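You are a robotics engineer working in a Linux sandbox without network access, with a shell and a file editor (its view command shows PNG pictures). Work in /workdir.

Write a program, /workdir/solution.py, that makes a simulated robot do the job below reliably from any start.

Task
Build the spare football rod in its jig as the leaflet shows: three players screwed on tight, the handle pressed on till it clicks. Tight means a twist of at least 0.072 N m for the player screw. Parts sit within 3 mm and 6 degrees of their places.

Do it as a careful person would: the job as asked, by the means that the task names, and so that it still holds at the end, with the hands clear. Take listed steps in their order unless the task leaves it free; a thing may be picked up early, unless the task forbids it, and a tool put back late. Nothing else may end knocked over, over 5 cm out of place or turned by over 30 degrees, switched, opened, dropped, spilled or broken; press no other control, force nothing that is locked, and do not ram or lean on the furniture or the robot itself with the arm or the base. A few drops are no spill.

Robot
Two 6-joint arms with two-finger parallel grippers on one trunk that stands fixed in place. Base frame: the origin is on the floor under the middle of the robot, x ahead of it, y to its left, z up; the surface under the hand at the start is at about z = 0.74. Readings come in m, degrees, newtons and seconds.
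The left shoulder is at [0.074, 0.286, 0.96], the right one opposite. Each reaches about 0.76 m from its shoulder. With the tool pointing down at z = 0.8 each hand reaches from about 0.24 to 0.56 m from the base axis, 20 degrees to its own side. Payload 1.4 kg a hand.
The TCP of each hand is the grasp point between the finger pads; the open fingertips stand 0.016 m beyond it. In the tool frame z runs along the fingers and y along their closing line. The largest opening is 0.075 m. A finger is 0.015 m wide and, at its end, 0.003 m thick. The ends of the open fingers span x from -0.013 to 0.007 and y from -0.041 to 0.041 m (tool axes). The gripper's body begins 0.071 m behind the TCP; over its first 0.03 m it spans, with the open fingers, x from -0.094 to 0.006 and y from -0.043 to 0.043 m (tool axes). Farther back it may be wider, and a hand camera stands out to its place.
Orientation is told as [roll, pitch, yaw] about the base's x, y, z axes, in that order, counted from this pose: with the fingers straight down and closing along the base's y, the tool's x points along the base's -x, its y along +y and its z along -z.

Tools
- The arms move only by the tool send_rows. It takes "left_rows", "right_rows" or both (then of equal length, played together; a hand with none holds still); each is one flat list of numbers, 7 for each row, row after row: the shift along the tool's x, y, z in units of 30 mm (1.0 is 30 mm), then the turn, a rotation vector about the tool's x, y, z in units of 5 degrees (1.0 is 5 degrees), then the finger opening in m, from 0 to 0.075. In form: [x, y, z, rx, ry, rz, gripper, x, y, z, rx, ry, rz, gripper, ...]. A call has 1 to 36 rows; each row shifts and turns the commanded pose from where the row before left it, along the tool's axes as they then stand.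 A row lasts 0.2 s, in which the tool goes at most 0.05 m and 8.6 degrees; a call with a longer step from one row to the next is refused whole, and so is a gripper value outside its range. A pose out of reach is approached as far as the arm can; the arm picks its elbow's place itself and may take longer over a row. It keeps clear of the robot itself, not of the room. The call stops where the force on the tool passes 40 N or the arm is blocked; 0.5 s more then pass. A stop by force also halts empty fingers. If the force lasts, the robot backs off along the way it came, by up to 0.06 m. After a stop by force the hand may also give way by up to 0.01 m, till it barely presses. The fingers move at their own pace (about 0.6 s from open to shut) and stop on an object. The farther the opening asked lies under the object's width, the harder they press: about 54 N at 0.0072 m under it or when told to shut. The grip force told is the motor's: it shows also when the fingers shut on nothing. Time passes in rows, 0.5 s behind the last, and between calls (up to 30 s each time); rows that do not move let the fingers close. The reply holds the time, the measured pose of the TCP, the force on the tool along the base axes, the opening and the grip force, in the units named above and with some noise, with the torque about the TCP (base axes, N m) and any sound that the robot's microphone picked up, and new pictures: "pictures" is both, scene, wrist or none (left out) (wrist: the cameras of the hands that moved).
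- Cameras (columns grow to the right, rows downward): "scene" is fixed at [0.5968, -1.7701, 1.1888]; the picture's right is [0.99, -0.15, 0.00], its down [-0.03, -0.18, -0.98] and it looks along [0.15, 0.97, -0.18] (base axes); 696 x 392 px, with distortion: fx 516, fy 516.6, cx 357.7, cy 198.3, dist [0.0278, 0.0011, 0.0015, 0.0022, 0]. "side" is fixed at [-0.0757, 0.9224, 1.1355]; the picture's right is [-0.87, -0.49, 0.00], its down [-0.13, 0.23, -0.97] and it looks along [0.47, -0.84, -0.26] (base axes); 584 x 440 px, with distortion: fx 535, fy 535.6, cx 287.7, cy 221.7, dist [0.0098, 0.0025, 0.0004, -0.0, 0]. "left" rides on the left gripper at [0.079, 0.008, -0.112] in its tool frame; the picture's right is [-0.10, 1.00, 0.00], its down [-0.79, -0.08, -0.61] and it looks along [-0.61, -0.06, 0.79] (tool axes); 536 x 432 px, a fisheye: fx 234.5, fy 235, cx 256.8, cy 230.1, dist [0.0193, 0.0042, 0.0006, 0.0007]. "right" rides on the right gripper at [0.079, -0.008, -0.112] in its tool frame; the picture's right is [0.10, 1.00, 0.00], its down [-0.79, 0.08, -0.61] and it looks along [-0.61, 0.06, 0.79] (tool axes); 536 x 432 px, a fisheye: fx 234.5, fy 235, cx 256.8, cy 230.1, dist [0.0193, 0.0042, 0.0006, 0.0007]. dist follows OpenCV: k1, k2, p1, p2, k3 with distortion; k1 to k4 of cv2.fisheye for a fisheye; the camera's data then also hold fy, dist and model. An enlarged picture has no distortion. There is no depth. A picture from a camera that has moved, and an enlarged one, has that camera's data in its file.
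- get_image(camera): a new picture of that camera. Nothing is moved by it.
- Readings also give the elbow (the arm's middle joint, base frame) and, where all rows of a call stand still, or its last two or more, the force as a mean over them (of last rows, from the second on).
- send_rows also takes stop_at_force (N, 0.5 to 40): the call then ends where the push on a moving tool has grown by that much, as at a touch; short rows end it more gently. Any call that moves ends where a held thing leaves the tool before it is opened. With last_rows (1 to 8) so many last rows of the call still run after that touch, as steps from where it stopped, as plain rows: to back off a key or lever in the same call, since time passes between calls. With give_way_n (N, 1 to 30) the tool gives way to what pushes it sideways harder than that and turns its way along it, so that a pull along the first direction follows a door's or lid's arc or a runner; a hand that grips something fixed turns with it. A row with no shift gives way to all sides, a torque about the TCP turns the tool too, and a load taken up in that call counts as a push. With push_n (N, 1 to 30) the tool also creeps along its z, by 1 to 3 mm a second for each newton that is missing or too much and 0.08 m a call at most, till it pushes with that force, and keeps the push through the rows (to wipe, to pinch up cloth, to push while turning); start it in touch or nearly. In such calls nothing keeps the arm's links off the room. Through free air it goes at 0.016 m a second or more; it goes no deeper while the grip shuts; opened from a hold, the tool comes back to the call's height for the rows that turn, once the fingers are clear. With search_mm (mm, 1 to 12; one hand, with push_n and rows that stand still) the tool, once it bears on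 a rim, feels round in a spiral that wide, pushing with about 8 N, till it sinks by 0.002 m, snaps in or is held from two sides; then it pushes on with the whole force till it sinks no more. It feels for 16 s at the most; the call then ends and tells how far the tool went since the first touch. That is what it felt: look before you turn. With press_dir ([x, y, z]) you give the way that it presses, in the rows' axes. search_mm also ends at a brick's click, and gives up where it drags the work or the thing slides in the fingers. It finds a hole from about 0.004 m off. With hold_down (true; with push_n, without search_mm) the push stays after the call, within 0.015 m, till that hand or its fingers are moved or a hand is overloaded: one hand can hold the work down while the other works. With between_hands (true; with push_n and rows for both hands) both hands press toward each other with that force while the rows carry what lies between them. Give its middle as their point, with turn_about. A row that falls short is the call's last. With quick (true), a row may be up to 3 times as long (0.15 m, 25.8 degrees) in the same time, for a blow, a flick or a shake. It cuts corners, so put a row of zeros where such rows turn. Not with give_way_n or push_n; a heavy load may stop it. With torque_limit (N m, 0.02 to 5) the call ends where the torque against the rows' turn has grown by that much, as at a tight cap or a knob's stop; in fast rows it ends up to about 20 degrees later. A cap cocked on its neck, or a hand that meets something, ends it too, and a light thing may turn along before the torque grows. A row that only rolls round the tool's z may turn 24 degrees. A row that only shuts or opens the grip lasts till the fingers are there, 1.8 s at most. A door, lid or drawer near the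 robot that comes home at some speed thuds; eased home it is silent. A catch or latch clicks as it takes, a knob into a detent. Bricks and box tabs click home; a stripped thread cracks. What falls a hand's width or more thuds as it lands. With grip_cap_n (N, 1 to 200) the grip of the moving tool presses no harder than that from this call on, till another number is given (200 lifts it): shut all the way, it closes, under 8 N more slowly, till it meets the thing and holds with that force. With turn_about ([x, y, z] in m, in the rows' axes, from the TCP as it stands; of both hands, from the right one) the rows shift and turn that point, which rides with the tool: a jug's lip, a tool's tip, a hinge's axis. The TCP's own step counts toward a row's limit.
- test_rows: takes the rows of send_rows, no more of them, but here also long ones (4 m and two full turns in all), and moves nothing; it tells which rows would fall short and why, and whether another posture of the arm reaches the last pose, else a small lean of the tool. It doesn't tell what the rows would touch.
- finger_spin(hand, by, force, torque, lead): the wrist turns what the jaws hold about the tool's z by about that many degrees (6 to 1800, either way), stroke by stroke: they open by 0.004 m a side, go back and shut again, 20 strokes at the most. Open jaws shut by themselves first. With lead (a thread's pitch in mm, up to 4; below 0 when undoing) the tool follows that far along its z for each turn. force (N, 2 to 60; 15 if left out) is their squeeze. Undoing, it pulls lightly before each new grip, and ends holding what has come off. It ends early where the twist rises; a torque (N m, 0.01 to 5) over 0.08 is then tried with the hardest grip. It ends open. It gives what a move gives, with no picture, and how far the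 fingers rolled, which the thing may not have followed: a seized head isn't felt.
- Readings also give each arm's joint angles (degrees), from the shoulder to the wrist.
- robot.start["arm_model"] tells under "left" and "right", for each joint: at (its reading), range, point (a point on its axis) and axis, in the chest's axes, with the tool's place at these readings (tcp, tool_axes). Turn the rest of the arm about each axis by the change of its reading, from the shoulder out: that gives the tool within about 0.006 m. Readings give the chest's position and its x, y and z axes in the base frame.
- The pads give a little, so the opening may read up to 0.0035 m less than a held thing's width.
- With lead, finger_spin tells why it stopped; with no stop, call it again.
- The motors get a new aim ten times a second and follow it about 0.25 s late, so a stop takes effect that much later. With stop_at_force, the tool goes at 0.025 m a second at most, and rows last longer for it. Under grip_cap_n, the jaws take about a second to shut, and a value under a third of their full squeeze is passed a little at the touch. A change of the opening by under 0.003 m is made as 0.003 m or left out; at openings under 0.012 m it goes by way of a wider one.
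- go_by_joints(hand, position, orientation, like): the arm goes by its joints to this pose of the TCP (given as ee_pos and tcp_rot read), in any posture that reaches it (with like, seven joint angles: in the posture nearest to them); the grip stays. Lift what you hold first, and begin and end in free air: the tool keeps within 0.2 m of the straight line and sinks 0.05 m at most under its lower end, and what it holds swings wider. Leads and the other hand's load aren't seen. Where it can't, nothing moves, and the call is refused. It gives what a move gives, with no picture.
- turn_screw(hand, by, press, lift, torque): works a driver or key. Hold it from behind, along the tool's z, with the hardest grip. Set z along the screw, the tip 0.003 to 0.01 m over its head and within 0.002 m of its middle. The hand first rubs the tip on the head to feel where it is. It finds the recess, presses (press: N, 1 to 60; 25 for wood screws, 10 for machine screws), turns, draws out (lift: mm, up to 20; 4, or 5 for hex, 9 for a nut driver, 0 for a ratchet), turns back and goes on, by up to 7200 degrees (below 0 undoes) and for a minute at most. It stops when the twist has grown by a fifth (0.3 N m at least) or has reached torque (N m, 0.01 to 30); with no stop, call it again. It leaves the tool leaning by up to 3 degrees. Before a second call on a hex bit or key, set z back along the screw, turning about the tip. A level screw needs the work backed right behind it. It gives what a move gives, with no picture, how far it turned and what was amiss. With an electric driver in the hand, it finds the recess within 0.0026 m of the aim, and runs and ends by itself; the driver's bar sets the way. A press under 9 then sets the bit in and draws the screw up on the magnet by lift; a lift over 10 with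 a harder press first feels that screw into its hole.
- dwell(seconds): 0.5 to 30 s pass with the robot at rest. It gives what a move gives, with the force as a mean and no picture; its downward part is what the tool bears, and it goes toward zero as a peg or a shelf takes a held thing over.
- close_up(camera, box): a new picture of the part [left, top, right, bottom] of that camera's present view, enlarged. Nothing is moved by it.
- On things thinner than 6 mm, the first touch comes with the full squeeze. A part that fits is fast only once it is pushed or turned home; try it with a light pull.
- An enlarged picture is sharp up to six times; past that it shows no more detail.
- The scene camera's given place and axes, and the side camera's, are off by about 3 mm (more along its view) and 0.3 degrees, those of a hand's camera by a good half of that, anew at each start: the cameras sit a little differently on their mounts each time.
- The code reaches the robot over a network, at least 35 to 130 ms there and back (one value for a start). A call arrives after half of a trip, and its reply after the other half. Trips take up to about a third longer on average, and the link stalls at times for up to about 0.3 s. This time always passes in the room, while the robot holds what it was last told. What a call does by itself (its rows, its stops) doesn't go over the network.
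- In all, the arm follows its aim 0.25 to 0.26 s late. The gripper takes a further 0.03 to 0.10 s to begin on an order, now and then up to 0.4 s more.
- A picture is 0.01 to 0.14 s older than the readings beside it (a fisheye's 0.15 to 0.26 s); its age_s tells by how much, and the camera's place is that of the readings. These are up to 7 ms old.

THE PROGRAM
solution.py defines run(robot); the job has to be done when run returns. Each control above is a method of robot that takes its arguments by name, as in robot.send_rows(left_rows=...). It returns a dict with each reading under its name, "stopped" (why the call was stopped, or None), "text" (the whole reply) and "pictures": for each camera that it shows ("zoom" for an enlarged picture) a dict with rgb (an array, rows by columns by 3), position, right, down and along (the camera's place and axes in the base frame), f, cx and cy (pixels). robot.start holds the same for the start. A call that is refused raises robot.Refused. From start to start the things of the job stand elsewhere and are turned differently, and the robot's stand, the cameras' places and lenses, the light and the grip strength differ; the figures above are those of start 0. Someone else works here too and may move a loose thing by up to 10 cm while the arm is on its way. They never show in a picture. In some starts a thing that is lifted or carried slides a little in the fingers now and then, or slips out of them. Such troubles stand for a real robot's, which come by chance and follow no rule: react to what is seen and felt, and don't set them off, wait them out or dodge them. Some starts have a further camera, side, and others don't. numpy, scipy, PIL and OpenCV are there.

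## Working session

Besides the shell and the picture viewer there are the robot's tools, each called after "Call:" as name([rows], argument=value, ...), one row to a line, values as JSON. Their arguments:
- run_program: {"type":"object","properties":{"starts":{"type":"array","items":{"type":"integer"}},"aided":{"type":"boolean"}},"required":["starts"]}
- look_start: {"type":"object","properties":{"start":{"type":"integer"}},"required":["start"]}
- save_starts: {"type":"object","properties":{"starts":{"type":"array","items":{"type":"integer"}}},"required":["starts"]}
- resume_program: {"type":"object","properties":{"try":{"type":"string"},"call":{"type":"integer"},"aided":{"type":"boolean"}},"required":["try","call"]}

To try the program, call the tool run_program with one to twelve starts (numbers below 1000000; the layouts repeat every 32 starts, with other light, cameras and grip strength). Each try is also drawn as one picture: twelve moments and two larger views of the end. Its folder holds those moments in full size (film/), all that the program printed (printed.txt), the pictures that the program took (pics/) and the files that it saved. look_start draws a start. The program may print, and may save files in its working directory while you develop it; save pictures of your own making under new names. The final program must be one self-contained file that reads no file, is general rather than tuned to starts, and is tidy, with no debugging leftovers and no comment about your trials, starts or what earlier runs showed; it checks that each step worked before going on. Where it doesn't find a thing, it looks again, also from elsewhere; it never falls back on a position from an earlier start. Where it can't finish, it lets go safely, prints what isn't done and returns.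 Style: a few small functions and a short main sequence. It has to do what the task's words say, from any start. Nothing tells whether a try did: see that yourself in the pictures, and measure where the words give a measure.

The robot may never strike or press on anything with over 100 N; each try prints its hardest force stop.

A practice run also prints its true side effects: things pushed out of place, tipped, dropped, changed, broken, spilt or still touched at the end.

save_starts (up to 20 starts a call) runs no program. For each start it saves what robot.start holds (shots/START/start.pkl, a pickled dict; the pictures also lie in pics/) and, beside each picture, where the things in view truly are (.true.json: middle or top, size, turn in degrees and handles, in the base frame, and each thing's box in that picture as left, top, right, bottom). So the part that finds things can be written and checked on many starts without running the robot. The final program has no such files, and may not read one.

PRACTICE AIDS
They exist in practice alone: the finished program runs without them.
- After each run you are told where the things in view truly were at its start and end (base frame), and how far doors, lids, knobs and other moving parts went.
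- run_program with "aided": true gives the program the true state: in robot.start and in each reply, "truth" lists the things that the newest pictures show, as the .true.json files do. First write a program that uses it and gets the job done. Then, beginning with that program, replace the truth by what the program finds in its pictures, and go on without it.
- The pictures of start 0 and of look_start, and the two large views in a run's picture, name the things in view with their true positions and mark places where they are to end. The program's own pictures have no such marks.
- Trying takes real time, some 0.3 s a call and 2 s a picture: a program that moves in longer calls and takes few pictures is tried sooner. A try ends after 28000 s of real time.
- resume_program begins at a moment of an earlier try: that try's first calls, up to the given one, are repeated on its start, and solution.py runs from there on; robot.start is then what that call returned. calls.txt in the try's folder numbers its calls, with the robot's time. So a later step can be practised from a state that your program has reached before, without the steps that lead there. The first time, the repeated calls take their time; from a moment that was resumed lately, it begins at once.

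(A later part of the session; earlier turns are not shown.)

```bash
cd /workdir; cat src/e_bench.py src/f_find.py
```

```text
# ---------------------------------------------------------------- the bench and the ways over it

ABOVE, LEFT, RIGHT, NEARSIDE = (0, -15), (-70, 20), (70, 20), (0, 25)


class Thing:
    def __init__(self, shape, T):
        self.shape, self.T, self.placed, self.troubles, self.shunned = shape, T, False, 0, []

    def __iter__(self):
        return iter((self.shape, self.T))

    def boxes(self):
        return [apply(self.T, list(itertools.product(*solid.T))) for solid in self.shape.solids]

    def skin(self):
        return np.vstack([grid(*solid, 0.012) for solid in self.shape.solids])


class Relief:
    """How high things stand over each mm of the table, with three widths of margin."""
    CORNER, SIZE = np.array([-0.45, -0.85]), np.array([900, 1700])

    def __init__(self, things):
        top = np.full(self.SIZE, TABLE - 1.5 * MM, np.float32)
        for box in sorted((box for thing in things for box in thing.boxes()), key=lambda box: box[:, 2].max()):
            cv2.fillConvexPoly(top, cv2.convexHull(self.cell(box)[:, ::-1].astype(np.int32)), box[:, 2].max())
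        self.tight, self.easy, self.wide = (cv2.dilate(top, np.ones((n, n), np.uint8)) for n in (2, 7, 25))
        self.wide += 6 * MM

    def cell(self, points):
        return np.clip((points[..., :2] - self.CORNER) / MM + 0.5, 0, self.SIZE - 1).astype(int)

    def room(self, heights, points):
        """How far each set of points stays above the things."""
        cell = self.cell(points)
        return (points[..., 2] - heights[cell[..., 0], cell[..., 1]]).min(-1)

    def admits(self, arm, q, opening, heights, load=None, margin=0):
        """Whether the arm is in reach and clear at each of these readings; the fingertips and their load keep over `heights`."""
        fine = arm.reaches(q)
        tool, chain = arm.at(q[fine]), frames(q[fine] + arm.error[OFFSET])
        forearm = np.linspace(chain[2][..., :3, 3], chain[3][..., :3, 3], 8, axis=-2) + arm.error[BASE] - 0.05 * Z
        opening, margin = (np.broadcast_to(value, fine.shape)[fine] for value in (opening, margin))
        parts = [(over, finger(side, opening[:, None, None], part)) for over, part in ((heights, BLADE), (self.wide, SHANK)) for side in (1, -1)]
        parts += [(self.wide, WRIST)] + ([] if load is None else [(heights, load)])
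        room = [self.room(over, apply(tool, part)) for over, part in parts] + [self.room(self.wide, forearm)]
        fine[fine] = np.min(room, 0) > margin
        return fine


class Bench:
    """The two arms and all that is known to be on the table."""

    def __init__(self, robot):
        self.arms = [Arm(robot, 'left'), Arm(robot, 'right')]
        self.things, self.done, self.busy = [], set(), None
        self.sides, self.rng = [ABOVE, RIGHT, LEFT, NEARSIDE], np.random.default_rng(0)
        self.jig, self.unseen = self.add(JIG, np.eye(4)), self.add(UNSEEN, shift(z=TABLE))

    def add(self, shape, T):
        self.things.append(Thing(shape, T))
        return self.things[-1]

    def all(self, shape):
        return [thing for thing in self.things if thing.shape is shape]

    def loose(self, shape):
        return [thing for thing in self.all(shape) if not thing.placed]

    def lacks(self, shape):
        return len(self.all(shape)) < (3 if shape in (BACK, FRONT, SCREW) else 1)

    def but(self, *skip):
        return [thing for thing in self.things if thing not in skip]

    def travel(self, arm, *goals):
        """Takes the arm to the first of these readings to which there is a clear way; the other arm makes room."""
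        for other in self.arms:
            if other is not arm and not other.parked:
                self.park(other)
        self.route(arm, goals)
        arm.parked = False

    def park(self, arm):
        self.route(arm, [np.array([55 * arm.side, 0, 105, 75, 0, 0.0])])
        arm.parked = True

    def route(self, arm, goals):
        relief, up = Relief(self.but(arm.held)), np.array([0, -1, 0, 0.5, 0, 0])
        load = apply(arm.hold, arm.held.skin()) if arm.held else None
        for goal, size in itertools.product(goals, (0, 2, 4, 7, 11, 16, 24, 34)):
            detours = size * (up + 0.45 * self.rng.normal(size=(24, 2, 6)) * (np.arange(24) > 0)[:, None, None])
            for detour in detours[:1 if size == 0 else None]:
                corners = [arm.q, *(detour + [arm.q, goal]), goal]
                way = np.vstack([np.linspace(a, b, int(np.abs((b - a) / STRIDE).max()) + 2)[1:] for a, b in zip(corners, corners[1:])])
                out = np.minimum(*(apart(forward(way), forward(q))[0] for q in (arm.q, goal)))
                middle, margin = out > 0.02, np.clip(0.4 * (out - 0.03), 0, 0.022)
                if (relief.admits(arm, way[middle], arm.width, relief.wide, load, margin[middle]).all()
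                        and relief.admits(arm, way[:-1][~middle[:-1]][1:], arm.width, relief.tight, load).all()):
                    with contextlib.suppress(OutOfReach):
                        return arm.follow(np.vstack([way[1:-1:2], goal]))
                    break
        raise Trouble('no clear way was found')

    def fix(self, arm, view):
        return arm.fix(view, self.but(self.jig, self.unseen))

    def look_at(self, point, distance, radius, side=ABOVE, arms=None):
        """An enlarged view round a point, from as near as an arm gets to that `side`: the hand's yaw and tilt."""
        relief, best = Relief(self.things), []
        for arm in arms or self.arms:
            bearing = np.degrees(np.arctan2(*(point - arm.error[BASE])[1::-1]))
            yaw, tilt = (a.ravel() for a in np.meshgrid(np.arange(-90, 91, 15.0), np.arange(-20, 51, 5.0)))
            hands = hand_at(np.zeros(3), bearing + yaw, tilt)
            sight = apply(hands, CAMERA + np.linspace(0, distance, 60)[:, None] * unit((-0.27, 0, 1)))
            hands, sight = pose(p=point - sight[:, -1]) @ hands, sight + point - sight[:, -1:]
            q = arm.joints(hands)
            cost = np.abs(tilt - side[1]) + 0.15 * np.abs(yaw - side[0]) + 8 * arm.parked
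            hidden = relief.room(relief.wide - 6 * MM, np.where(sight[..., 2:] > point[2] + 0.018, sight, sight[:, :1]))
            cost += np.clip(-hidden / MM * 3, 0, 30) + 1000 * ~(relief.admits(arm, q, arm.width, relief.wide) & (spare(q) > 4))
            best.append((cost.min(), q[np.argsort(cost)[:min(8, np.sum(cost < 1000))]], arm))
        cost, q, arm = min(best, key=lambda b: b[0])
        if cost > 1000:
            raise Trouble('no arm can look there')
        self.travel(arm, *q)
        view = arm.look(round_about(point, radius))
        self.fix(arm, view)
        return view


# ---------------------------------------------------------------- finding things

def find_jig(arm, view):
    """Matches a plan of the board, light wood with dark nests, for each likely error of the camera's axes."""
    step, eye = 3 * MM, view.eye
    corner = np.array([-0.105, -0.25])
    x, y = np.meshgrid(np.arange(corner[0], 0.065, step), np.arange(corner[1], 0.305, step), indexing='ij')
    board = np.full(x.shape, 0.4, np.float32)
    for (low, high), shade in [(JIG.solids[-2], 1)] + [(solid, 0) for solid in JIG.dark]:
        board[(x > low[0] - MM) & (x < high[0] + MM) & (y > low[1] - MM) & (y < high[1] + MM)] = shade
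    board -= cv2.GaussianBlur(board, (0, 0), 8)
    best = []
    for angles in itertools.product((-5, -2.5, 0, 2.5, 5), (-5, -2.5, 0, 2.5, 5), (-8, -4, 0, 4, 8)):
        view.eye = pose(Rotation.from_euler('xyz', angles, degrees=True).as_matrix() @ eye[:3, :3], eye[:3, 3])
        points, colour, seen = view.plan(corner - (0.15, 0.25), (0.2, 0.55), BOARD + 4 * MM, step)
        wood = np.log(np.maximum(colour[..., 0] - 0.5 * colour[..., 2], 0) + 20)
        wood = (wood - cv2.GaussianBlur(wood * seen, (0, 0), 8) / (cv2.GaussianBlur(seen * np.float32(1), (0, 0), 8) + 1e-3)) * seen
        match = cv2.matchTemplate(wood.astype(np.float32), board, cv2.TM_CCOEFF_NORMED)
        off = np.linalg.norm(points[:match.shape[0], :match.shape[1], :2] - corner, axis=-1)
        match[off > 0.07 + 3 * arm.unsure[0, 0] ** 0.5] = -1
        place = points[np.unravel_index(match.argmax(), match.shape)][:2] - corner
        best.append((match.max(), eye @ inv(view.eye) @ shift(*place)))
    view.eye = eye
    return any(arm.fix(view, guess=guess, unsure=doubt(4, 1.5)) for _, guess in sorted(best, key=lambda b: -b[0])[:3])


def ramp(value, low, high):
    return np.clip((value - low) / (high - low), 0, 1)


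def marks(view):
    """How blue, wooden, orange, red and rough each pixel is."""
    size = max(1.0, view.lens['f'] * -view.eye[2, 2] / (view.eye[2, 3] - TABLE) / 1900)
    log = np.log(cv2.GaussianBlur(view.rgb, (0, 0), 0.8 * size ** 0.5) + 12)
    warm, green, light = log[..., 0] - log[..., 2], log[..., 1] - (log[..., 0] + log[..., 2]) / 2, log.mean(-1)
    grey = (np.abs(warm) < 0.2) & (np.abs(green) < 0.1) & (light > np.median(light) - 0.4)
    warm, green, light = (value - np.median(value[grey]) for value in (warm, green, light))
    rough = cv2.GaussianBlur(np.abs(light - cv2.GaussianBlur(light, (0, 0), 2 * size ** 0.5)), (0, 0), 1.5 * size)
    rough = ramp(rough - 2 * np.median(rough), 0.01 / size, 0.055 / size)
    red = ramp(-green, 0.15, 0.3)
    return dict(blue=ramp(-warm, 0.3, 0.55), wood=ramp(warm, 0.07, 0.16) * (1 - red), orange=ramp(warm, 0.45, 0.65) * (1 - red),
                red=red, rough=cv2.morphologyEx(rough, cv2.MORPH_CLOSE, np.ones((int(4 * size) | 1,) * 2)))


def lying(height, pitch=0):
    return shift(z=TABLE + height * MM) @ turn(Y, pitch)


# For each kind: how it lies on the table, the heights at which it is sought, and the patches
# (mark, from x, to x, half width, weight) of its look from above; later patches are painted over earlier ones.
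HALF_LOOK = [('blue', -85, 30, 24, -0.7), ('blue', -22, 17, 15, 1), ('blue', -61, -37, 8, 1)]
LOOKS = {
    BACK: (lying(14), (11,), HALF_LOOK),
    FRONT: (lying(0), (11,), HALF_LOOK),
    HANDLE: (lying(15.5), (16,), [('orange', -62, 62, 27, -0.7), ('orange', -50, 50, 15, 1)]),
    SCREWDRIVER: (lying(15), (18,), [('red', -60, 65, 24, -0.3), ('red', -48, -26, 15, 1), ('red', 34, 54, 10, 1), ('rough', 62, 150, 3, 1)]),
    SCREW_BLOCK: (lying(20), (20,), [('wood', -30, 30, 60, -0.7), ('wood', -20, 20, 50, 1)]),
    TOOL_BLOCK: (lying(70), (0, 70), [('wood', -62, 62, 45, -0.7), ('wood', -52, 52, 35, 1)]),
    RESTING_ROD: (lying(22), (22,), [('rough', -345, 285, 14, -0.5), ('rough', -330, 270, 8, 1), ('red', -285, -275, 8, 20)]),
    LEAFLET: (lying(0), (2,), [('rough', -14, 0, 180, -0.5), ('rough', -2, 3, 180, 1)]),
    SCREW: (shift(x=-15 * MM) @ lying(4.8, 4.35), (3.5,), [('rough', -21, 22, 10, -0.4), ('rough', -29, -19, 5, -1), ('rough', 20, 30, 5, -1),
                                                           ('rough', -15, 16, 3.5, 1), ('rough', -15.5, -10, 5.5, 1)]),
}


def plan_of(views, mark, low, high, heights, step, hidden, floor=TABLE):
    """The mean of a mark over the views, as seen from above; what the `hidden` things cover is left out."""
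    x, y = np.meshgrid(np.arange(low[0], high[0], step), np.arange(low[1], high[1], step), indexing='ij')
    total, weight = np.zeros(x.shape), np.full(x.shape, 0.01)
    for view in views:
        view.marks = view.marks or marks(view)
        bare = view.without(hidden, floor)
        pixels = [view.project(np.stack([x, y, np.full(x.shape, floor + z * MM)], -1)) for z in heights]
        seen = np.all([bare.sees(p) for p in pixels], 0) / ((x - view.eye[0, 3]) ** 2 + (y - view.eye[1, 3]) ** 2 + 0.01) ** 2
        total += seen * np.min([sample(view.marks[mark], p) for p in pixels], 0)
        weight += seen
    return (total / weight * (x > NEAR[0]) * (y > NEAR[1]) * (y < FAR[1])).astype(np.float32)


def spot(views, shape, low, high, hidden=(), headings=range(0, 360, 8), step=1.5 * MM, count=1, floor=TABLE):
    """The likeliest places of a thing that lies on the floor between two corners, with their scores (1 is a full match)."""
    origin, heights, patches = LOOKS[shape]
    corners = np.array([(x, y, 0) for _, a, b, w, _ in patches for x in (a, b) for y in (w, -w)]) * MM
    reach = np.ceil(np.abs(apply(turn(Z, list(headings)), corners)).max((0, 1))[:2] / step).astype(int)
    plans = {mark: plan_of(views, mark, low - reach * step, high + reach * step, heights, step, hidden, floor) for mark in {p[0] for p in patches}}
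    cells = np.stack(np.meshgrid(*(np.arange(-n, n + 1) * step / MM for n in reach), indexing='ij'), -1)
    best = way = -1.0
    for angle in headings:
        x, y = np.moveaxis(cells @ turn(Z, angle)[:2, :2], -1, 0)
        paint = {mark: np.zeros(x.shape, np.float32) for mark in plans}
        for mark, a, b, w, weight in patches:
            paint[mark] += (weight - paint[mark]) * np.clip(0.5 + np.minimum(np.minimum(x - a, b - x), w - np.abs(y)) * MM / step, 0, 1)
        score = sum(cv2.matchTemplate(plans[mark], paint[mark], cv2.TM_CCORR) for mark in plans) / sum(p[p > 0].sum() for p in paint.values())
        way, best = np.where(score > best, angle, way), np.maximum(score, best)
    found = []
    for _ in range(count):
        cell = np.unravel_index(best.argmax(), best.shape)
        place = shift(*(low + np.array(cell) * step), floor - TABLE) @ turn(Z, way[cell])
        found.append((best[cell], place @ origin))
        cv2.fillConvexPoly(best, cv2.convexHull(((apply(place, corners)[:, 1::-1] - low[::-1]) / step).astype(np.int32)), -1)
    return found


def calibrate(bench):
    """Finds the jig, and lets each arm learn its errors from several views of it."""
    left, right = bench.arms
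    if not find_jig(left, left.look()):
        raise Trouble('the jig was not found')
    right.error[BASE] = left.error[BASE] + np.subtract(SHOULDERS['right'], SHOULDERS['left'])
    right.unsure[BASE, BASE] = left.unsure[BASE, BASE] + np.eye(3) * 0.006 ** 2
    find_jig(right, right.look())
    for arm in bench.arms:
        arm.find_fingers()
        for y, side in ((0.19, ABOVE), (0.05, RIGHT), (0.15, LEFT), (0.1, ABOVE)):
            bench.look_at(np.array([-0.02, arm.side * y, BOARD]), 0.22, 0.12, side, [arm])
        arm.find_fingers()


def refine(bench, view, thing, unsure):
    """Fits a thing's outline near where it is thought to be; says whether it is there."""
    T, share, _ = fit(view, thing.shape, thing.T, unsure, bench.but(thing, bench.unseen))
    note('refine', view, thing, T, share)
    if share > 0.5:
        thing.T = T
    return share > 0.5


def shows_bore(bench, view, handle, T):
    """Whether the end that a handle at T turns to x has the bore, which is shaded unevenly; None if that end does not show."""
    face = apply(T, 50 * MM * X + np.arange(1, 10)[:, None, None] * MM * turn(X, np.arange(0, 360, 10.0))[:, :3, 1])
    pixels = view.project(face)
    if unit(view.eye[:3, 3] - face[0, 0]) @ T[:3, 0] > 0.3 and view.without(bench.but(handle, bench.unseen)).sees(pixels).all():
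        light = np.log(sample(cv2.GaussianBlur(view.rgb, (0, 0), 1), pixels).mean(-1) + 12)
        note('bore', np.ptp(np.percentile(light, (8, 92))))
        return bool(np.ptp(np.percentile(light, (8, 92))) > 0.3)


def find_bore(bench, handle):
    """Looks at an end of the handle to learn which way round it lies."""
    for side, way in itertools.product((ABOVE, LEFT, RIGHT, NEARSIDE), (0, 180)):
        view = bench.look_at(apply(handle.T @ turn(Z, way), 0.09 * X), 0.17, 0.07, side)
        if refine(bench, view, handle, doubt((3, 3, 1.5), (10, 1, 3))):
            bore = shows_bore(bench, view, handle, handle.T @ turn(Z, way))
            if bore is not None:
                handle.T = handle.T @ turn(Z, way + 180 * (not bore))
                return
    raise Trouble("the handle's ends cannot be seen")


def find_near(bench, view, thing, radius, turned=180):
    """Seeks a thing within the radius of where it was, on the table or on the board; says whether it is there."""
    place, small = thing.T @ inv(LOOKS[thing.shape][0]), thing.shape is SCREW
    floors = [(TABLE, NEAR - 0.01, FAR), (BOARD, BOARD_NEAR, BOARD_FAR)][::-1 if place[2, 3] > 0.02 else 1]
    for floor, low, high in floors[:1 if radius < 0.05 else 2]:
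        low, high = np.maximum(place[:2, 3] - radius, low), np.minimum(place[:2, 3] + radius, high)
        headings = heading(place) + np.arange(-turned, turned + 1, 4 if small else 8)
        if (high > low + 2 * MM).all():
            (score, T), = spot([view], thing.shape, low, high, bench.but(thing, bench.unseen), headings, (0.5 if small else 1.5) * MM, 1, floor)
            note('near', view, thing, T, score)
            if score > 0.55:
                thing.T = T @ turn(Z, 180 * (thing.shape is HANDLE and T[:3, 0] @ thing.T[:3, 0] < 0))
                return small or refine(bench, view, thing, doubt((3, 3, 1.5), (10 if thing.shape is HANDLE else 1, 1, 5)))
    return False


def find_halves(bench, views):
    """A front has a light stripe where a back is blue."""
    for score, T in spot(views, BACK, NEAR, FAR, bench.things, count=6):
        stripe = apply(T, -16 * MM * X)[:2]
        front = plan_of(views, 'blue', stripe - 2 * MM, stripe + 3 * MM, (13,), MM, ()).mean() < 0.75
        shape, T = (FRONT, T @ shift(z=-14 * MM)) if front else (BACK, T)
        if score > 0.45 and bench.lacks(shape):
            bench.add(shape, T)


def find_block(bench, views, shape):
    """Of the places that look like wood, takes the one where most of the block's outline shows."""
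    fits = []
    for headings, count in (((0, 90), 5), (range(0, 180, 3), 2)):
        for _, T in spot(views, shape, NEAR, FAR, bench.things, headings, count=count):
            view = max(views, key=lambda view: len(outline(view, shape, T, bench.things)[0]))
            fits.append(fit(view, shape, T, doubt((6, 6, 1), (0.5, 0.5, 6)), bench.things))
    T, share, _ = max(fits, key=lambda found: found[1])
    note('block', place_text(T), share)
    if share > 0.6:
        bench.add(shape, T)


def find_fixtures(bench, views):
    """Finds the rod in its rest, the leaflet behind it, and the tools and their blocks."""
    for shape in filter(bench.lacks, (TOOL_BLOCK, SCREW_BLOCK)):
        find_block(bench, views, shape)
    if bench.lacks(LEAFLET):
        (_, T), = spot(views, RESTING_ROD, np.array([0.05, -0.15]), np.array([0.25, 0.25]), bench.things, np.arange(75, 105, 0.5))
        bench.add(RESTING_ROD, T)
        (_, T), = spot(views, LEAFLET, np.array([T[0, 3] + 0.03, 0]), np.array([0.3, 0.06]), bench.things, range(-16, 17))
        bench.add(LEAFLET, T)


def find_on_board(bench):
    """Looks the jig's board over for parts that have fallen on it."""
    for y in NESTS:
        view = bench.look_at(np.array([-0.02, y, BOARD]), 0.25, 0.12, bench.sides[0])
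        for shape in filter(bench.lacks, (BACK, FRONT, HANDLE, SCREW)):
            thing = Thing(shape, shift(-0.02, y, BOARD - TABLE) @ LOOKS[shape][0])
            if find_near(bench, view, thing, 0.11):
                bench.things.append(thing)


def survey(bench):
    """Looks the table over, each time from another side, and adds what it shows beyond the things that are known."""
    tiles = ((-.16, -.55), (.02, -.58), (.06, -.45), (-.16, -.35), (-.02, -.33), (.15, -.35), (.15, -.15), (-.16, -.15),
             (-.16, .05), (.15, .05), (.15, .25), (-.16, .25), (-.16, .42), (.06, .42))
    views = [bench.look_at(np.array([x, y, TABLE]), 0.3, 0.125, bench.sides[0]) for x, y in tiles]
    bench.sides = bench.sides[1:] + bench.sides[:1]
    bench.things = bench.but(bench.unseen)
    find_halves(bench, views)
    for shape in filter(bench.lacks, (HANDLE, SCREWDRIVER)):
        (score, T), = spot(views, shape, NEAR, FAR, bench.things, range(0, 360, 3))
        if score > 0.5:
            bench.add(shape, T)
    find_fixtures(bench, views)
    for score, T in spot(views, SCREW, NEAR, FAR, bench.things, step=MM, count=7):
        screw = Thing(SCREW, T)
        if score > 0.25 and bench.lacks(SCREW) and find_near(bench, bench.look_at(apply(T, 15 * MM * X), 0.2, 0.055), screw, 0.02):
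            bench.things.append(screw)
```

```bash
cd /workdir; cat src/g_carry.py src/i_main.py
```

```text
# ---------------------------------------------------------------- taking things and putting them down

HOVER = 30 * MM


class Grips:
    """Ways to hold a thing: the tool's `poses` in the thing's frame, the same once the jaws have `shut`, the `widths`
    between the pads, the `openings` on the way in and what each `costs`. Only the `fine` ones serve to build with."""

    def __init__(self, shape, *families):
        low, high = np.swapaxes(shape.solids, 0, 1) + [[[-MM]], [[MM]]]
        rows = [row for row in itertools.chain(*families)
                for points in [apply(row[0], np.vstack([finger(side, row[3], BLADE) for side in (1, -1)]))[:, None]]
                if not ((points > low) & (points < high)).all(-1).any()]
        self.poses, self.shut, self.widths, self.openings, self.costs, self.fine = map(np.array, zip(*rows))


def flat_grips(x, low, width, yaws, skews, tilts, leans, fine):
    """Grips across a thing at x that keep the fingertips over the height `low`."""
    for yaw, skew, tilt, lean, gap in itertools.product(yaws, skews, tilts, leans, (16, 8)):
        sine, cosine = np.abs(np.sin(np.radians([skew, tilt, lean]))), np.cos(np.radians(skew))
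        opening = (width + gap + 16 * sine[0]) / cosine + 12 * sine[2]
        tip = np.array([x, 0, low + 6 * sine[1] + opening / 2 * sine[2]]) * MM
        cost = abs(tilt - tilts[0]) / 10 + abs(lean) / 3 + abs(skew) / 5 + (gap < 10) * 2 + (not fine) * 2
        yield hand_at(tip, yaw + skew, tilt, lean), hand_at(tip, yaw, tilt, lean), width * MM, min(opening, 75) * MM, cost, fine


def half_grips(shape, low, tips, *more):
    tilts, skews = (5, -20, -10, 0, 10, 15, 20, 25, 30, 35, 40, 45), (0, 15, -15, 30, -30)
    return Grips(shape, flat_grips(-17, tips, 30, (0, 180), (0,), tilts, (0,), True),
                 flat_grips(-16, low + 2, 30, (0, 180), skews, tilts, (0, 10, -10), False),
                 flat_grips(-50, low + 1.5, 15.7, (0, 180), skews, tilts, (0, 10, -10), False),
                 *(flat_grips(*family, (90, -90), (0,), tilts, (0,), False) for family in more))


def rod_grips():
    for tilt, lean, depth in itertools.product((0, -10, 10, 20), range(-50, 51, 5), (8, 6.5, 5)):
        T = hand_at(-36 * MM * X, 180, tilt, lean) @ shift(z=depth * MM)
        yield T, T, 16 * MM, 24 * MM, abs(lean) / 15 + abs(tilt) / 10 - depth / 2 + 4, True


def handle_grips():
    tilts = (0, -10, 10, 20, 30)
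    return Grips(HANDLE, *(flat_grips(x, -9, 31, (180,), (0,), (20, 15, 25, 10), (0,), True) for x in (18, 8)),
                 *(flat_grips(x, -9, 31, (0, 180), (0, 15, -15), tilts, (0,), False) for x in (0, -25, 25)))


def screw_grips():
    """To build with, a screw is held by its head with the hand leaning far back, so that it can be stood upright."""
    flat = inv(lying(4.8, 4.35)) @ shift(z=TABLE)
    for tilt, gap in itertools.product((-35, -32, -38, -28), (12, 7)):
        T = flat @ hand_at(3.5 * MM * X, 180, tilt) @ shift(x=6 * MM)
        yield T, T, 9 * MM, (9 + gap) * MM, abs(tilt + 35) / 3 + (gap < 10) * 2, True
    tilts = (0, -20, -10, 10, 20, 25, 30, 35, 40, 45)
    for family in ((2, 0, 9, (0, 180), (0, 15, -15, 30, -30), tilts, (0, 10, -10)), (15.5, 0, 31, (90, -90), (0,), tilts, (0,))):
        for T, _, *rest in flat_grips(*family, False):
            corner = np.sign(T[2, 0]) * 5 * MM * (abs(T[2, 0]) > 0.25)
            T = flat @ pose(p=corner * unit(T[:3, 0] * (1, 1, 0))) @ T
            yield (T, T, *rest)


GRIPS = {BACK: half_grips(BACK, -14, -6, (22, -6, 28)), FRONT: half_grips(FRONT, 0, 5, (-2.5, 11, 39)),
         RESTING_ROD: Grips(RESTING_ROD, rod_grips()), SCREW: Grips(SCREW, screw_grips()), HANDLE: handle_grips()}
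GRIPS[ROD] = GRIPS[RESTING_ROD]


def strain(arm, relief, tools, openings):
    """What it costs an arm to come down to each of these poses; infinite where it cannot."""
    q, above = arm.joints(tools), arm.joints(pose(p=HOVER * upward(tools)) @ tools)
    openings = np.broadcast_to(openings, tools.shape[:-2])
    cost = np.maximum(12 - np.minimum(spare(q), spare(above)), 0) / 2
    fine = (cost < 4.5) & arm.reaches(above)
    fine[fine] = relief.admits(arm, q[fine], openings[fine], relief.tight)
    cost[fine] += 5 * ~relief.admits(arm, q[fine], openings[fine], relief.easy)
    return np.where(fine, cost, np.inf)


def free_places(thing, relief):
    """Places on the table, at any heading, where the thing would lie well clear of all else."""
    x, y, yaw = np.meshgrid(np.arange(NEAR[0] + 0.03, 0.1, 0.025), np.arange(NEAR[1] + 0.1, FAR[1] - 0.08, 0.03), np.arange(0, 360, 30.0))
    places = (shift(x, y) @ turn(Z, yaw) @ LOOKS[thing.shape][0]).reshape(-1, 4, 4)
    points = apply(places, thing.skin()[::5]) * (1, 1, 0) + (TABLE + 7 * MM) * Z
    clear = np.all([relief.room(relief.wide, points + step) > 0 for step in round_about(0, 0.008)], 0)
    return places[clear & (points[..., 0].min(-1) > NEAR[0] + 0.012)]


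def plan(bench, thing, goals, later=()):
    """Chooses a thing's next move: to one of its goals, or else to a place on the table from which it can be taken
    to one. `later` are things that will be in the way by then. Gives the cost, arm, grip, place and whether it is a goal."""
    grips, now, then = GRIPS[thing.shape], Relief(bench.but(thing)), Relief(bench.but(thing) + list(later))
    arms, fine = bench.arms, np.flatnonzero(grips.fine)
    costs = grips.costs + 2 * thing.troubles * bench.rng.random(len(grips.costs))
    failed = sum(12 * (apart(thing.T @ grips.poses, tool)[1] < 18) for tool in thing.shunned)
    take = np.array([strain(arm, now, thing.T @ grips.poses, grips.openings) + costs + failed for arm in arms])
    give = np.full(take.shape + (len(goals),), np.inf)
    for k, arm in enumerate(arms):
        give[k, fine] = strain(arm, then, goals @ grips.poses[fine, None], grips.openings[fine, None])
    direct = take[..., None] + give + (np.inf if later else 0)
    k, n, goal = np.unravel_index(direct.argmin(), direct.shape)
    best = direct.min(), arms[k], n, goals[goal], True
    if best[0] > 12 and thing.shape not in (ROD, RESTING_ROD):
        places = free_places(thing, then)
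        way = 10 * (apart(places, thing.T)[0] + apart(places, goals[0])[0])
        places, way = places[np.argsort(way)[:900]], np.sort(way)[:900]
        legs = []
        for leg in (take, give.min(-1) + costs):
            pairs = [(k, n) for k in (0, 1) for n in np.argsort(leg[k])[:8] if np.isfinite(leg[k, n])]
            legs.append((pairs, np.array([strain(arms[k], then, places @ grips.shut[n], grips.openings[n]) + leg[k, n] for k, n in pairs])))
        (pairs, first), (_, second) = legs
        if len(first) and len(second):
            total = first + second.min(0) + way + 4
            pair, place = np.unravel_index(total.argmin(), total.shape)
            if total.min() < best[0]:
                best = total.min(), arms[pairs[pair][0]], pairs[pair][1], places[place], False
    return best


def handiest(bench, shape, goals):
    """The loose thing of a kind that lies in the way at its goal, or else is the easiest to bring there.
    One that gave much trouble on the table is sought afresh."""
    bench.things = bench.but(*(thing for thing in bench.loose(shape) if thing.troubles > 2 and thing.T[2, 3] < -0.02))
    for look in (survey, find_on_board):
        if not bench.loose(shape):
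            look(bench)
    if not bench.loose(shape):
        raise Trouble('the part was not found')
    away = {thing: apart(thing.T, goals[0])[0] for thing in bench.loose(shape)}
    return min(away, key=lambda thing: (away[thing] > 0.045, plan(bench, thing, goals)[0] + 10 * away[thing] + 3 * thing.troubles))


def is_there(bench, view, thing, radius, turned=180):
    """Finds a thing at or near its old place; one that lies on the jig may lie aslant."""
    doubts = [doubt((3, 3, 1.5), (1, 1, 3))] + [doubt((6, 10, 4), (6, 4, 6))] * bool(thing.T[2, 3] > -0.01)
    near = thing.shape is not SCREW and any(refine(bench, view, thing, unsure) for unsure in doubts)
    return near or thing.shape in LOOKS and find_near(bench, view, thing, radius, turned)


def seek(bench, thing):
    """Looks where a thing lies now: at its old place, and round it from other sides."""
    before = thing.T
    for radius, side in ((0.02, ABOVE), (0.11, ABOVE), (0.11, RIGHT), (0.11, LEFT), (0.11, NEARSIDE)):
        middle = apply(thing.T, thing.skin().mean(0))
        view = bench.look_at(middle, 0.2 + radius, (0.05 if thing.shape is SCREW else 0.1) + radius / 2, side)
        if is_there(bench, view, thing, radius):
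            if apart(before, thing.T)[0] > 0.02:
                thing.shunned = []
            return find_bore(bench, thing) if thing.shape is HANDLE else None
    bench.things.remove(thing)
    raise Trouble('it is not where it was')


def around(thing):
    return np.vstack(thing.boxes())


def check_hold(bench, arm, points, unsure):
    """Sees how the held thing sits in the hand; gives the view."""
    view = arm.look(points)
    if not any(refine(bench, view, arm.held, unsure * size ** 2) for size in (1, 4)):
        raise Trouble('it does not sit right in the hand')
    arm.hold = inv(arm.tool) @ arm.held.T
    return view


def sliding(arm):
    """How a thing may slide and turn between the pads."""
    between_pads = carried(shift(z=-0.01) @ arm.hold)
    return between_pads @ doubt((1.5, 0.5, 1.5), (1, 3, 1)) @ between_pads.T


def reach_for(bench, arm, thing, n):
    """Brings the open fingers round a thing, for its nth grip, looking twice on the way."""
    grips, small = GRIPS[thing.shape], thing.shape is SCREW
    grip, up = grips.poses[n], upward(thing.T @ grips.poses[n])
    bench.travel(arm, arm.joints(pose(p=HOVER * up) @ thing.T @ grip))
    arm.wide = grips.openings[n]
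    arm.grip(arm.wide)
    for lift in (16 * MM, 0):
        view = arm.look(around(thing), 20)
        hidden = small and view.without(bench.but(thing)).sees(view.project(around(thing))).mean() < 0.7
        if hidden:
            bench.fix(arm, view)
        elif not is_there(bench, view, thing, 0.012, 24):
            raise Trouble('it is not where it was')
        arm.land(pose(p=lift * up) @ thing.T @ grip, (3 if lift else 1.3) * MM, small and not lift)
    note('grip', arm, thing, grip)
    if apart(arm.tool, thing.T @ grip)[0] > 7 * MM:
        raise Trouble('the hand does not get down to it')


def take(bench, arm, thing, n):
    """Shuts the hand on a thing that lies there, with its nth grip."""
    grips = GRIPS[thing.shape]
    grip, (under, over) = grips.poses[n], (3.7, 2) if grips.fine[n] else (6.5, 12)
    thing.shunned.append(thing.T @ grip)
    reach_for(bench, arm, thing, n)
    if thing.shape is SCREW:
        thing.T = shift(z=apply(arm.tool, TIP * Z)[2] - apply(thing.T @ grip, TIP * Z)[2]) @ thing.T
    off = untwist(inv(thing.T @ grip) @ arm.tool) * (1, 0, 1, 0, 1, 0)
    arm.grip(0)
    note('width', arm.width)
    if not -under * MM < arm.width - grips.widths[n] < over * MM:
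        raise Trouble('the fingers did not shut on it')
    arm.held, arm.hold, thing.shunned = thing, inv(grips.shut[n] @ twist(off)), []
    arm.carry()


def lift(bench, arm):
    """Lifts the held thing off the table, drawing it out first if something stands over it."""
    relief, skin = Relief(bench.but(arm.held)), apply(arm.held.T, arm.held.skin())
    steps = np.vstack([np.zeros(3)] + [size * turn(Z, np.arange(0, 360, 45))[:, :3, 0] for size in (0.005, 0.01, 0.02)])
    aside = steps[np.argmax(relief.room(relief.easy, skin + steps[:, None] + 8 * MM * Z) > 0)]
    if aside.any():
        arm.glide(pose(p=aside + MM * Z) @ arm.tool, step=0.003)
    arm.glide(shift(z=HOVER) @ arm.tool)


def let_go(arm, place=None):
    """Opens the hand and takes it clear; what it held then lies at `place`."""
    if place is not None:
        arm.held.T = place
    arm.held = None
    arm.send([arm.aim] * 3, arm.wide, load=np.zeros((2, 3)))
    if arm.tool[2, 3] < 0.045:
        arm.glide(pose(p=HOVER * upward(arm.tool)) @ arm.tool, step=0.006)


def lay(bench, arm, place):
    """Lays the held thing on the table."""
    bench.travel(arm, arm.joints(shift(z=HOVER) @ place @ inv(arm.hold)))
    arm.glide(shift(z=-1.5 * MM) @ place @ inv(arm.hold), step=0.004)
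    let_go(arm, place)


def move(bench, thing, goals, later=()):
    """Takes a thing up. If the hand can then bring it to one of its goals, gives that arm and goal; else lays it handier."""
    seek(bench, thing)
    cost, arm, n, place, direct = plan(bench, thing, goals, later)
    if np.isinf(cost):
        raise Trouble('no grip was found for it')
    note('plan', arm, thing, n, place, direct, cost)
    take(bench, arm, thing, n)
    lift(bench, arm)
    return (arm, place) if direct else lay(bench, arm, place)


def fetch(bench, shape, goals):
    """Brings a loose thing of a kind into a hand that can take it to one of its goals; gives that arm and goal."""
    thing = bench.busy = handiest(bench, shape, goals)
    for _ in range(5):
        taken = move(bench, thing, goals)
        if taken:
            return taken
    raise Trouble('it could not be taken')


def free_hands(bench):
    """Lays down what a hand still holds, and takes the hands clear."""
    for arm in bench.arms:
        thing = arm.held
        if thing and arm.width < 2 * MM:
            let_go(arm, shift(*thing.T[:2, 3]) @ turn(Z, heading(thing.T)) @ LOOKS.get(thing.shape, [np.eye(4)])[0])
        elif thing and thing.shape is ROD:
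            lay(bench, arm, bench.all(ROD_REST)[0].T)
        elif thing:
            if thing.T[2, 3] < 0.05:
                lift(bench, arm)
            relief = Relief(bench.but(thing))
            places = free_places(thing, relief)
            lay(bench, arm, places[np.argmin(strain(arm, relief, places @ inv(arm.hold), arm.wide) + 20 * apart(places, thing.T)[0])])
        elif not arm.parked:
            let_go(arm)


# ---------------------------------------------------------------- the job

PLAYERS = (('left', NESTS[0]), ('right', NESTS[2]), ('middle', NESTS[1]))
STEPS = {(calibrate,): 'finding the jig', (survey,): 'finding the parts',
         **{(place_half, BACK, y): 'the %s back half' % name for name, y in PLAYERS},
         (clear_way,): 'making way for the rod', (lay_rod,): 'the rod',
         **{(place_half, FRONT, y): 'the %s front half' % name for name, y in PLAYERS},
         **{(set_screw, y): 'setting the %s screw' % name for name, y in PLAYERS},
         **{(tighten, y): 'tightening the %s screw' % name for name, y in PLAYERS},
         (press_handle,): 'the handle'}


def attempt(bench, name, step, *arguments):
    """Tries a step; says whether it worked."""
    note('step', bench, name)
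    try:
        step(bench, *arguments)
    except Trouble as trouble:
        print('%s: %s' % (name, trouble))
        note('TROUBLE', name, trouble)
        return False
    return True


def withdraw(bench):
    free_hands(bench)
    for arm in bench.arms:
        bench.park(arm)


def work(bench):
    """Goes on with the first step that is not done, till all are done or one has failed too often; gives the rest."""
    failures = collections.Counter()
    while True:
        undone = [step for step in STEPS if step not in bench.done]
        if not undone or failures[undone[0]] == 8:
            return [STEPS[step] for step in undone]
        if attempt(bench, STEPS[undone[0]], *undone[0]):
            bench.done.add(undone[0])
            continue
        failures[undone[0]] += 1
        if bench.busy:
            bench.busy.troubles += 1
        any(attempt(bench, 'freeing the hands', free_hands) for _ in range(3))


def run(robot):
    bench = Bench(robot)
    undone = work(bench)
    any(attempt(bench, 'taking the hands clear', withdraw) for _ in range(3))
    print('Not done: %s.' % ', '.join(undone) if undone else 'The rod is built.')
```

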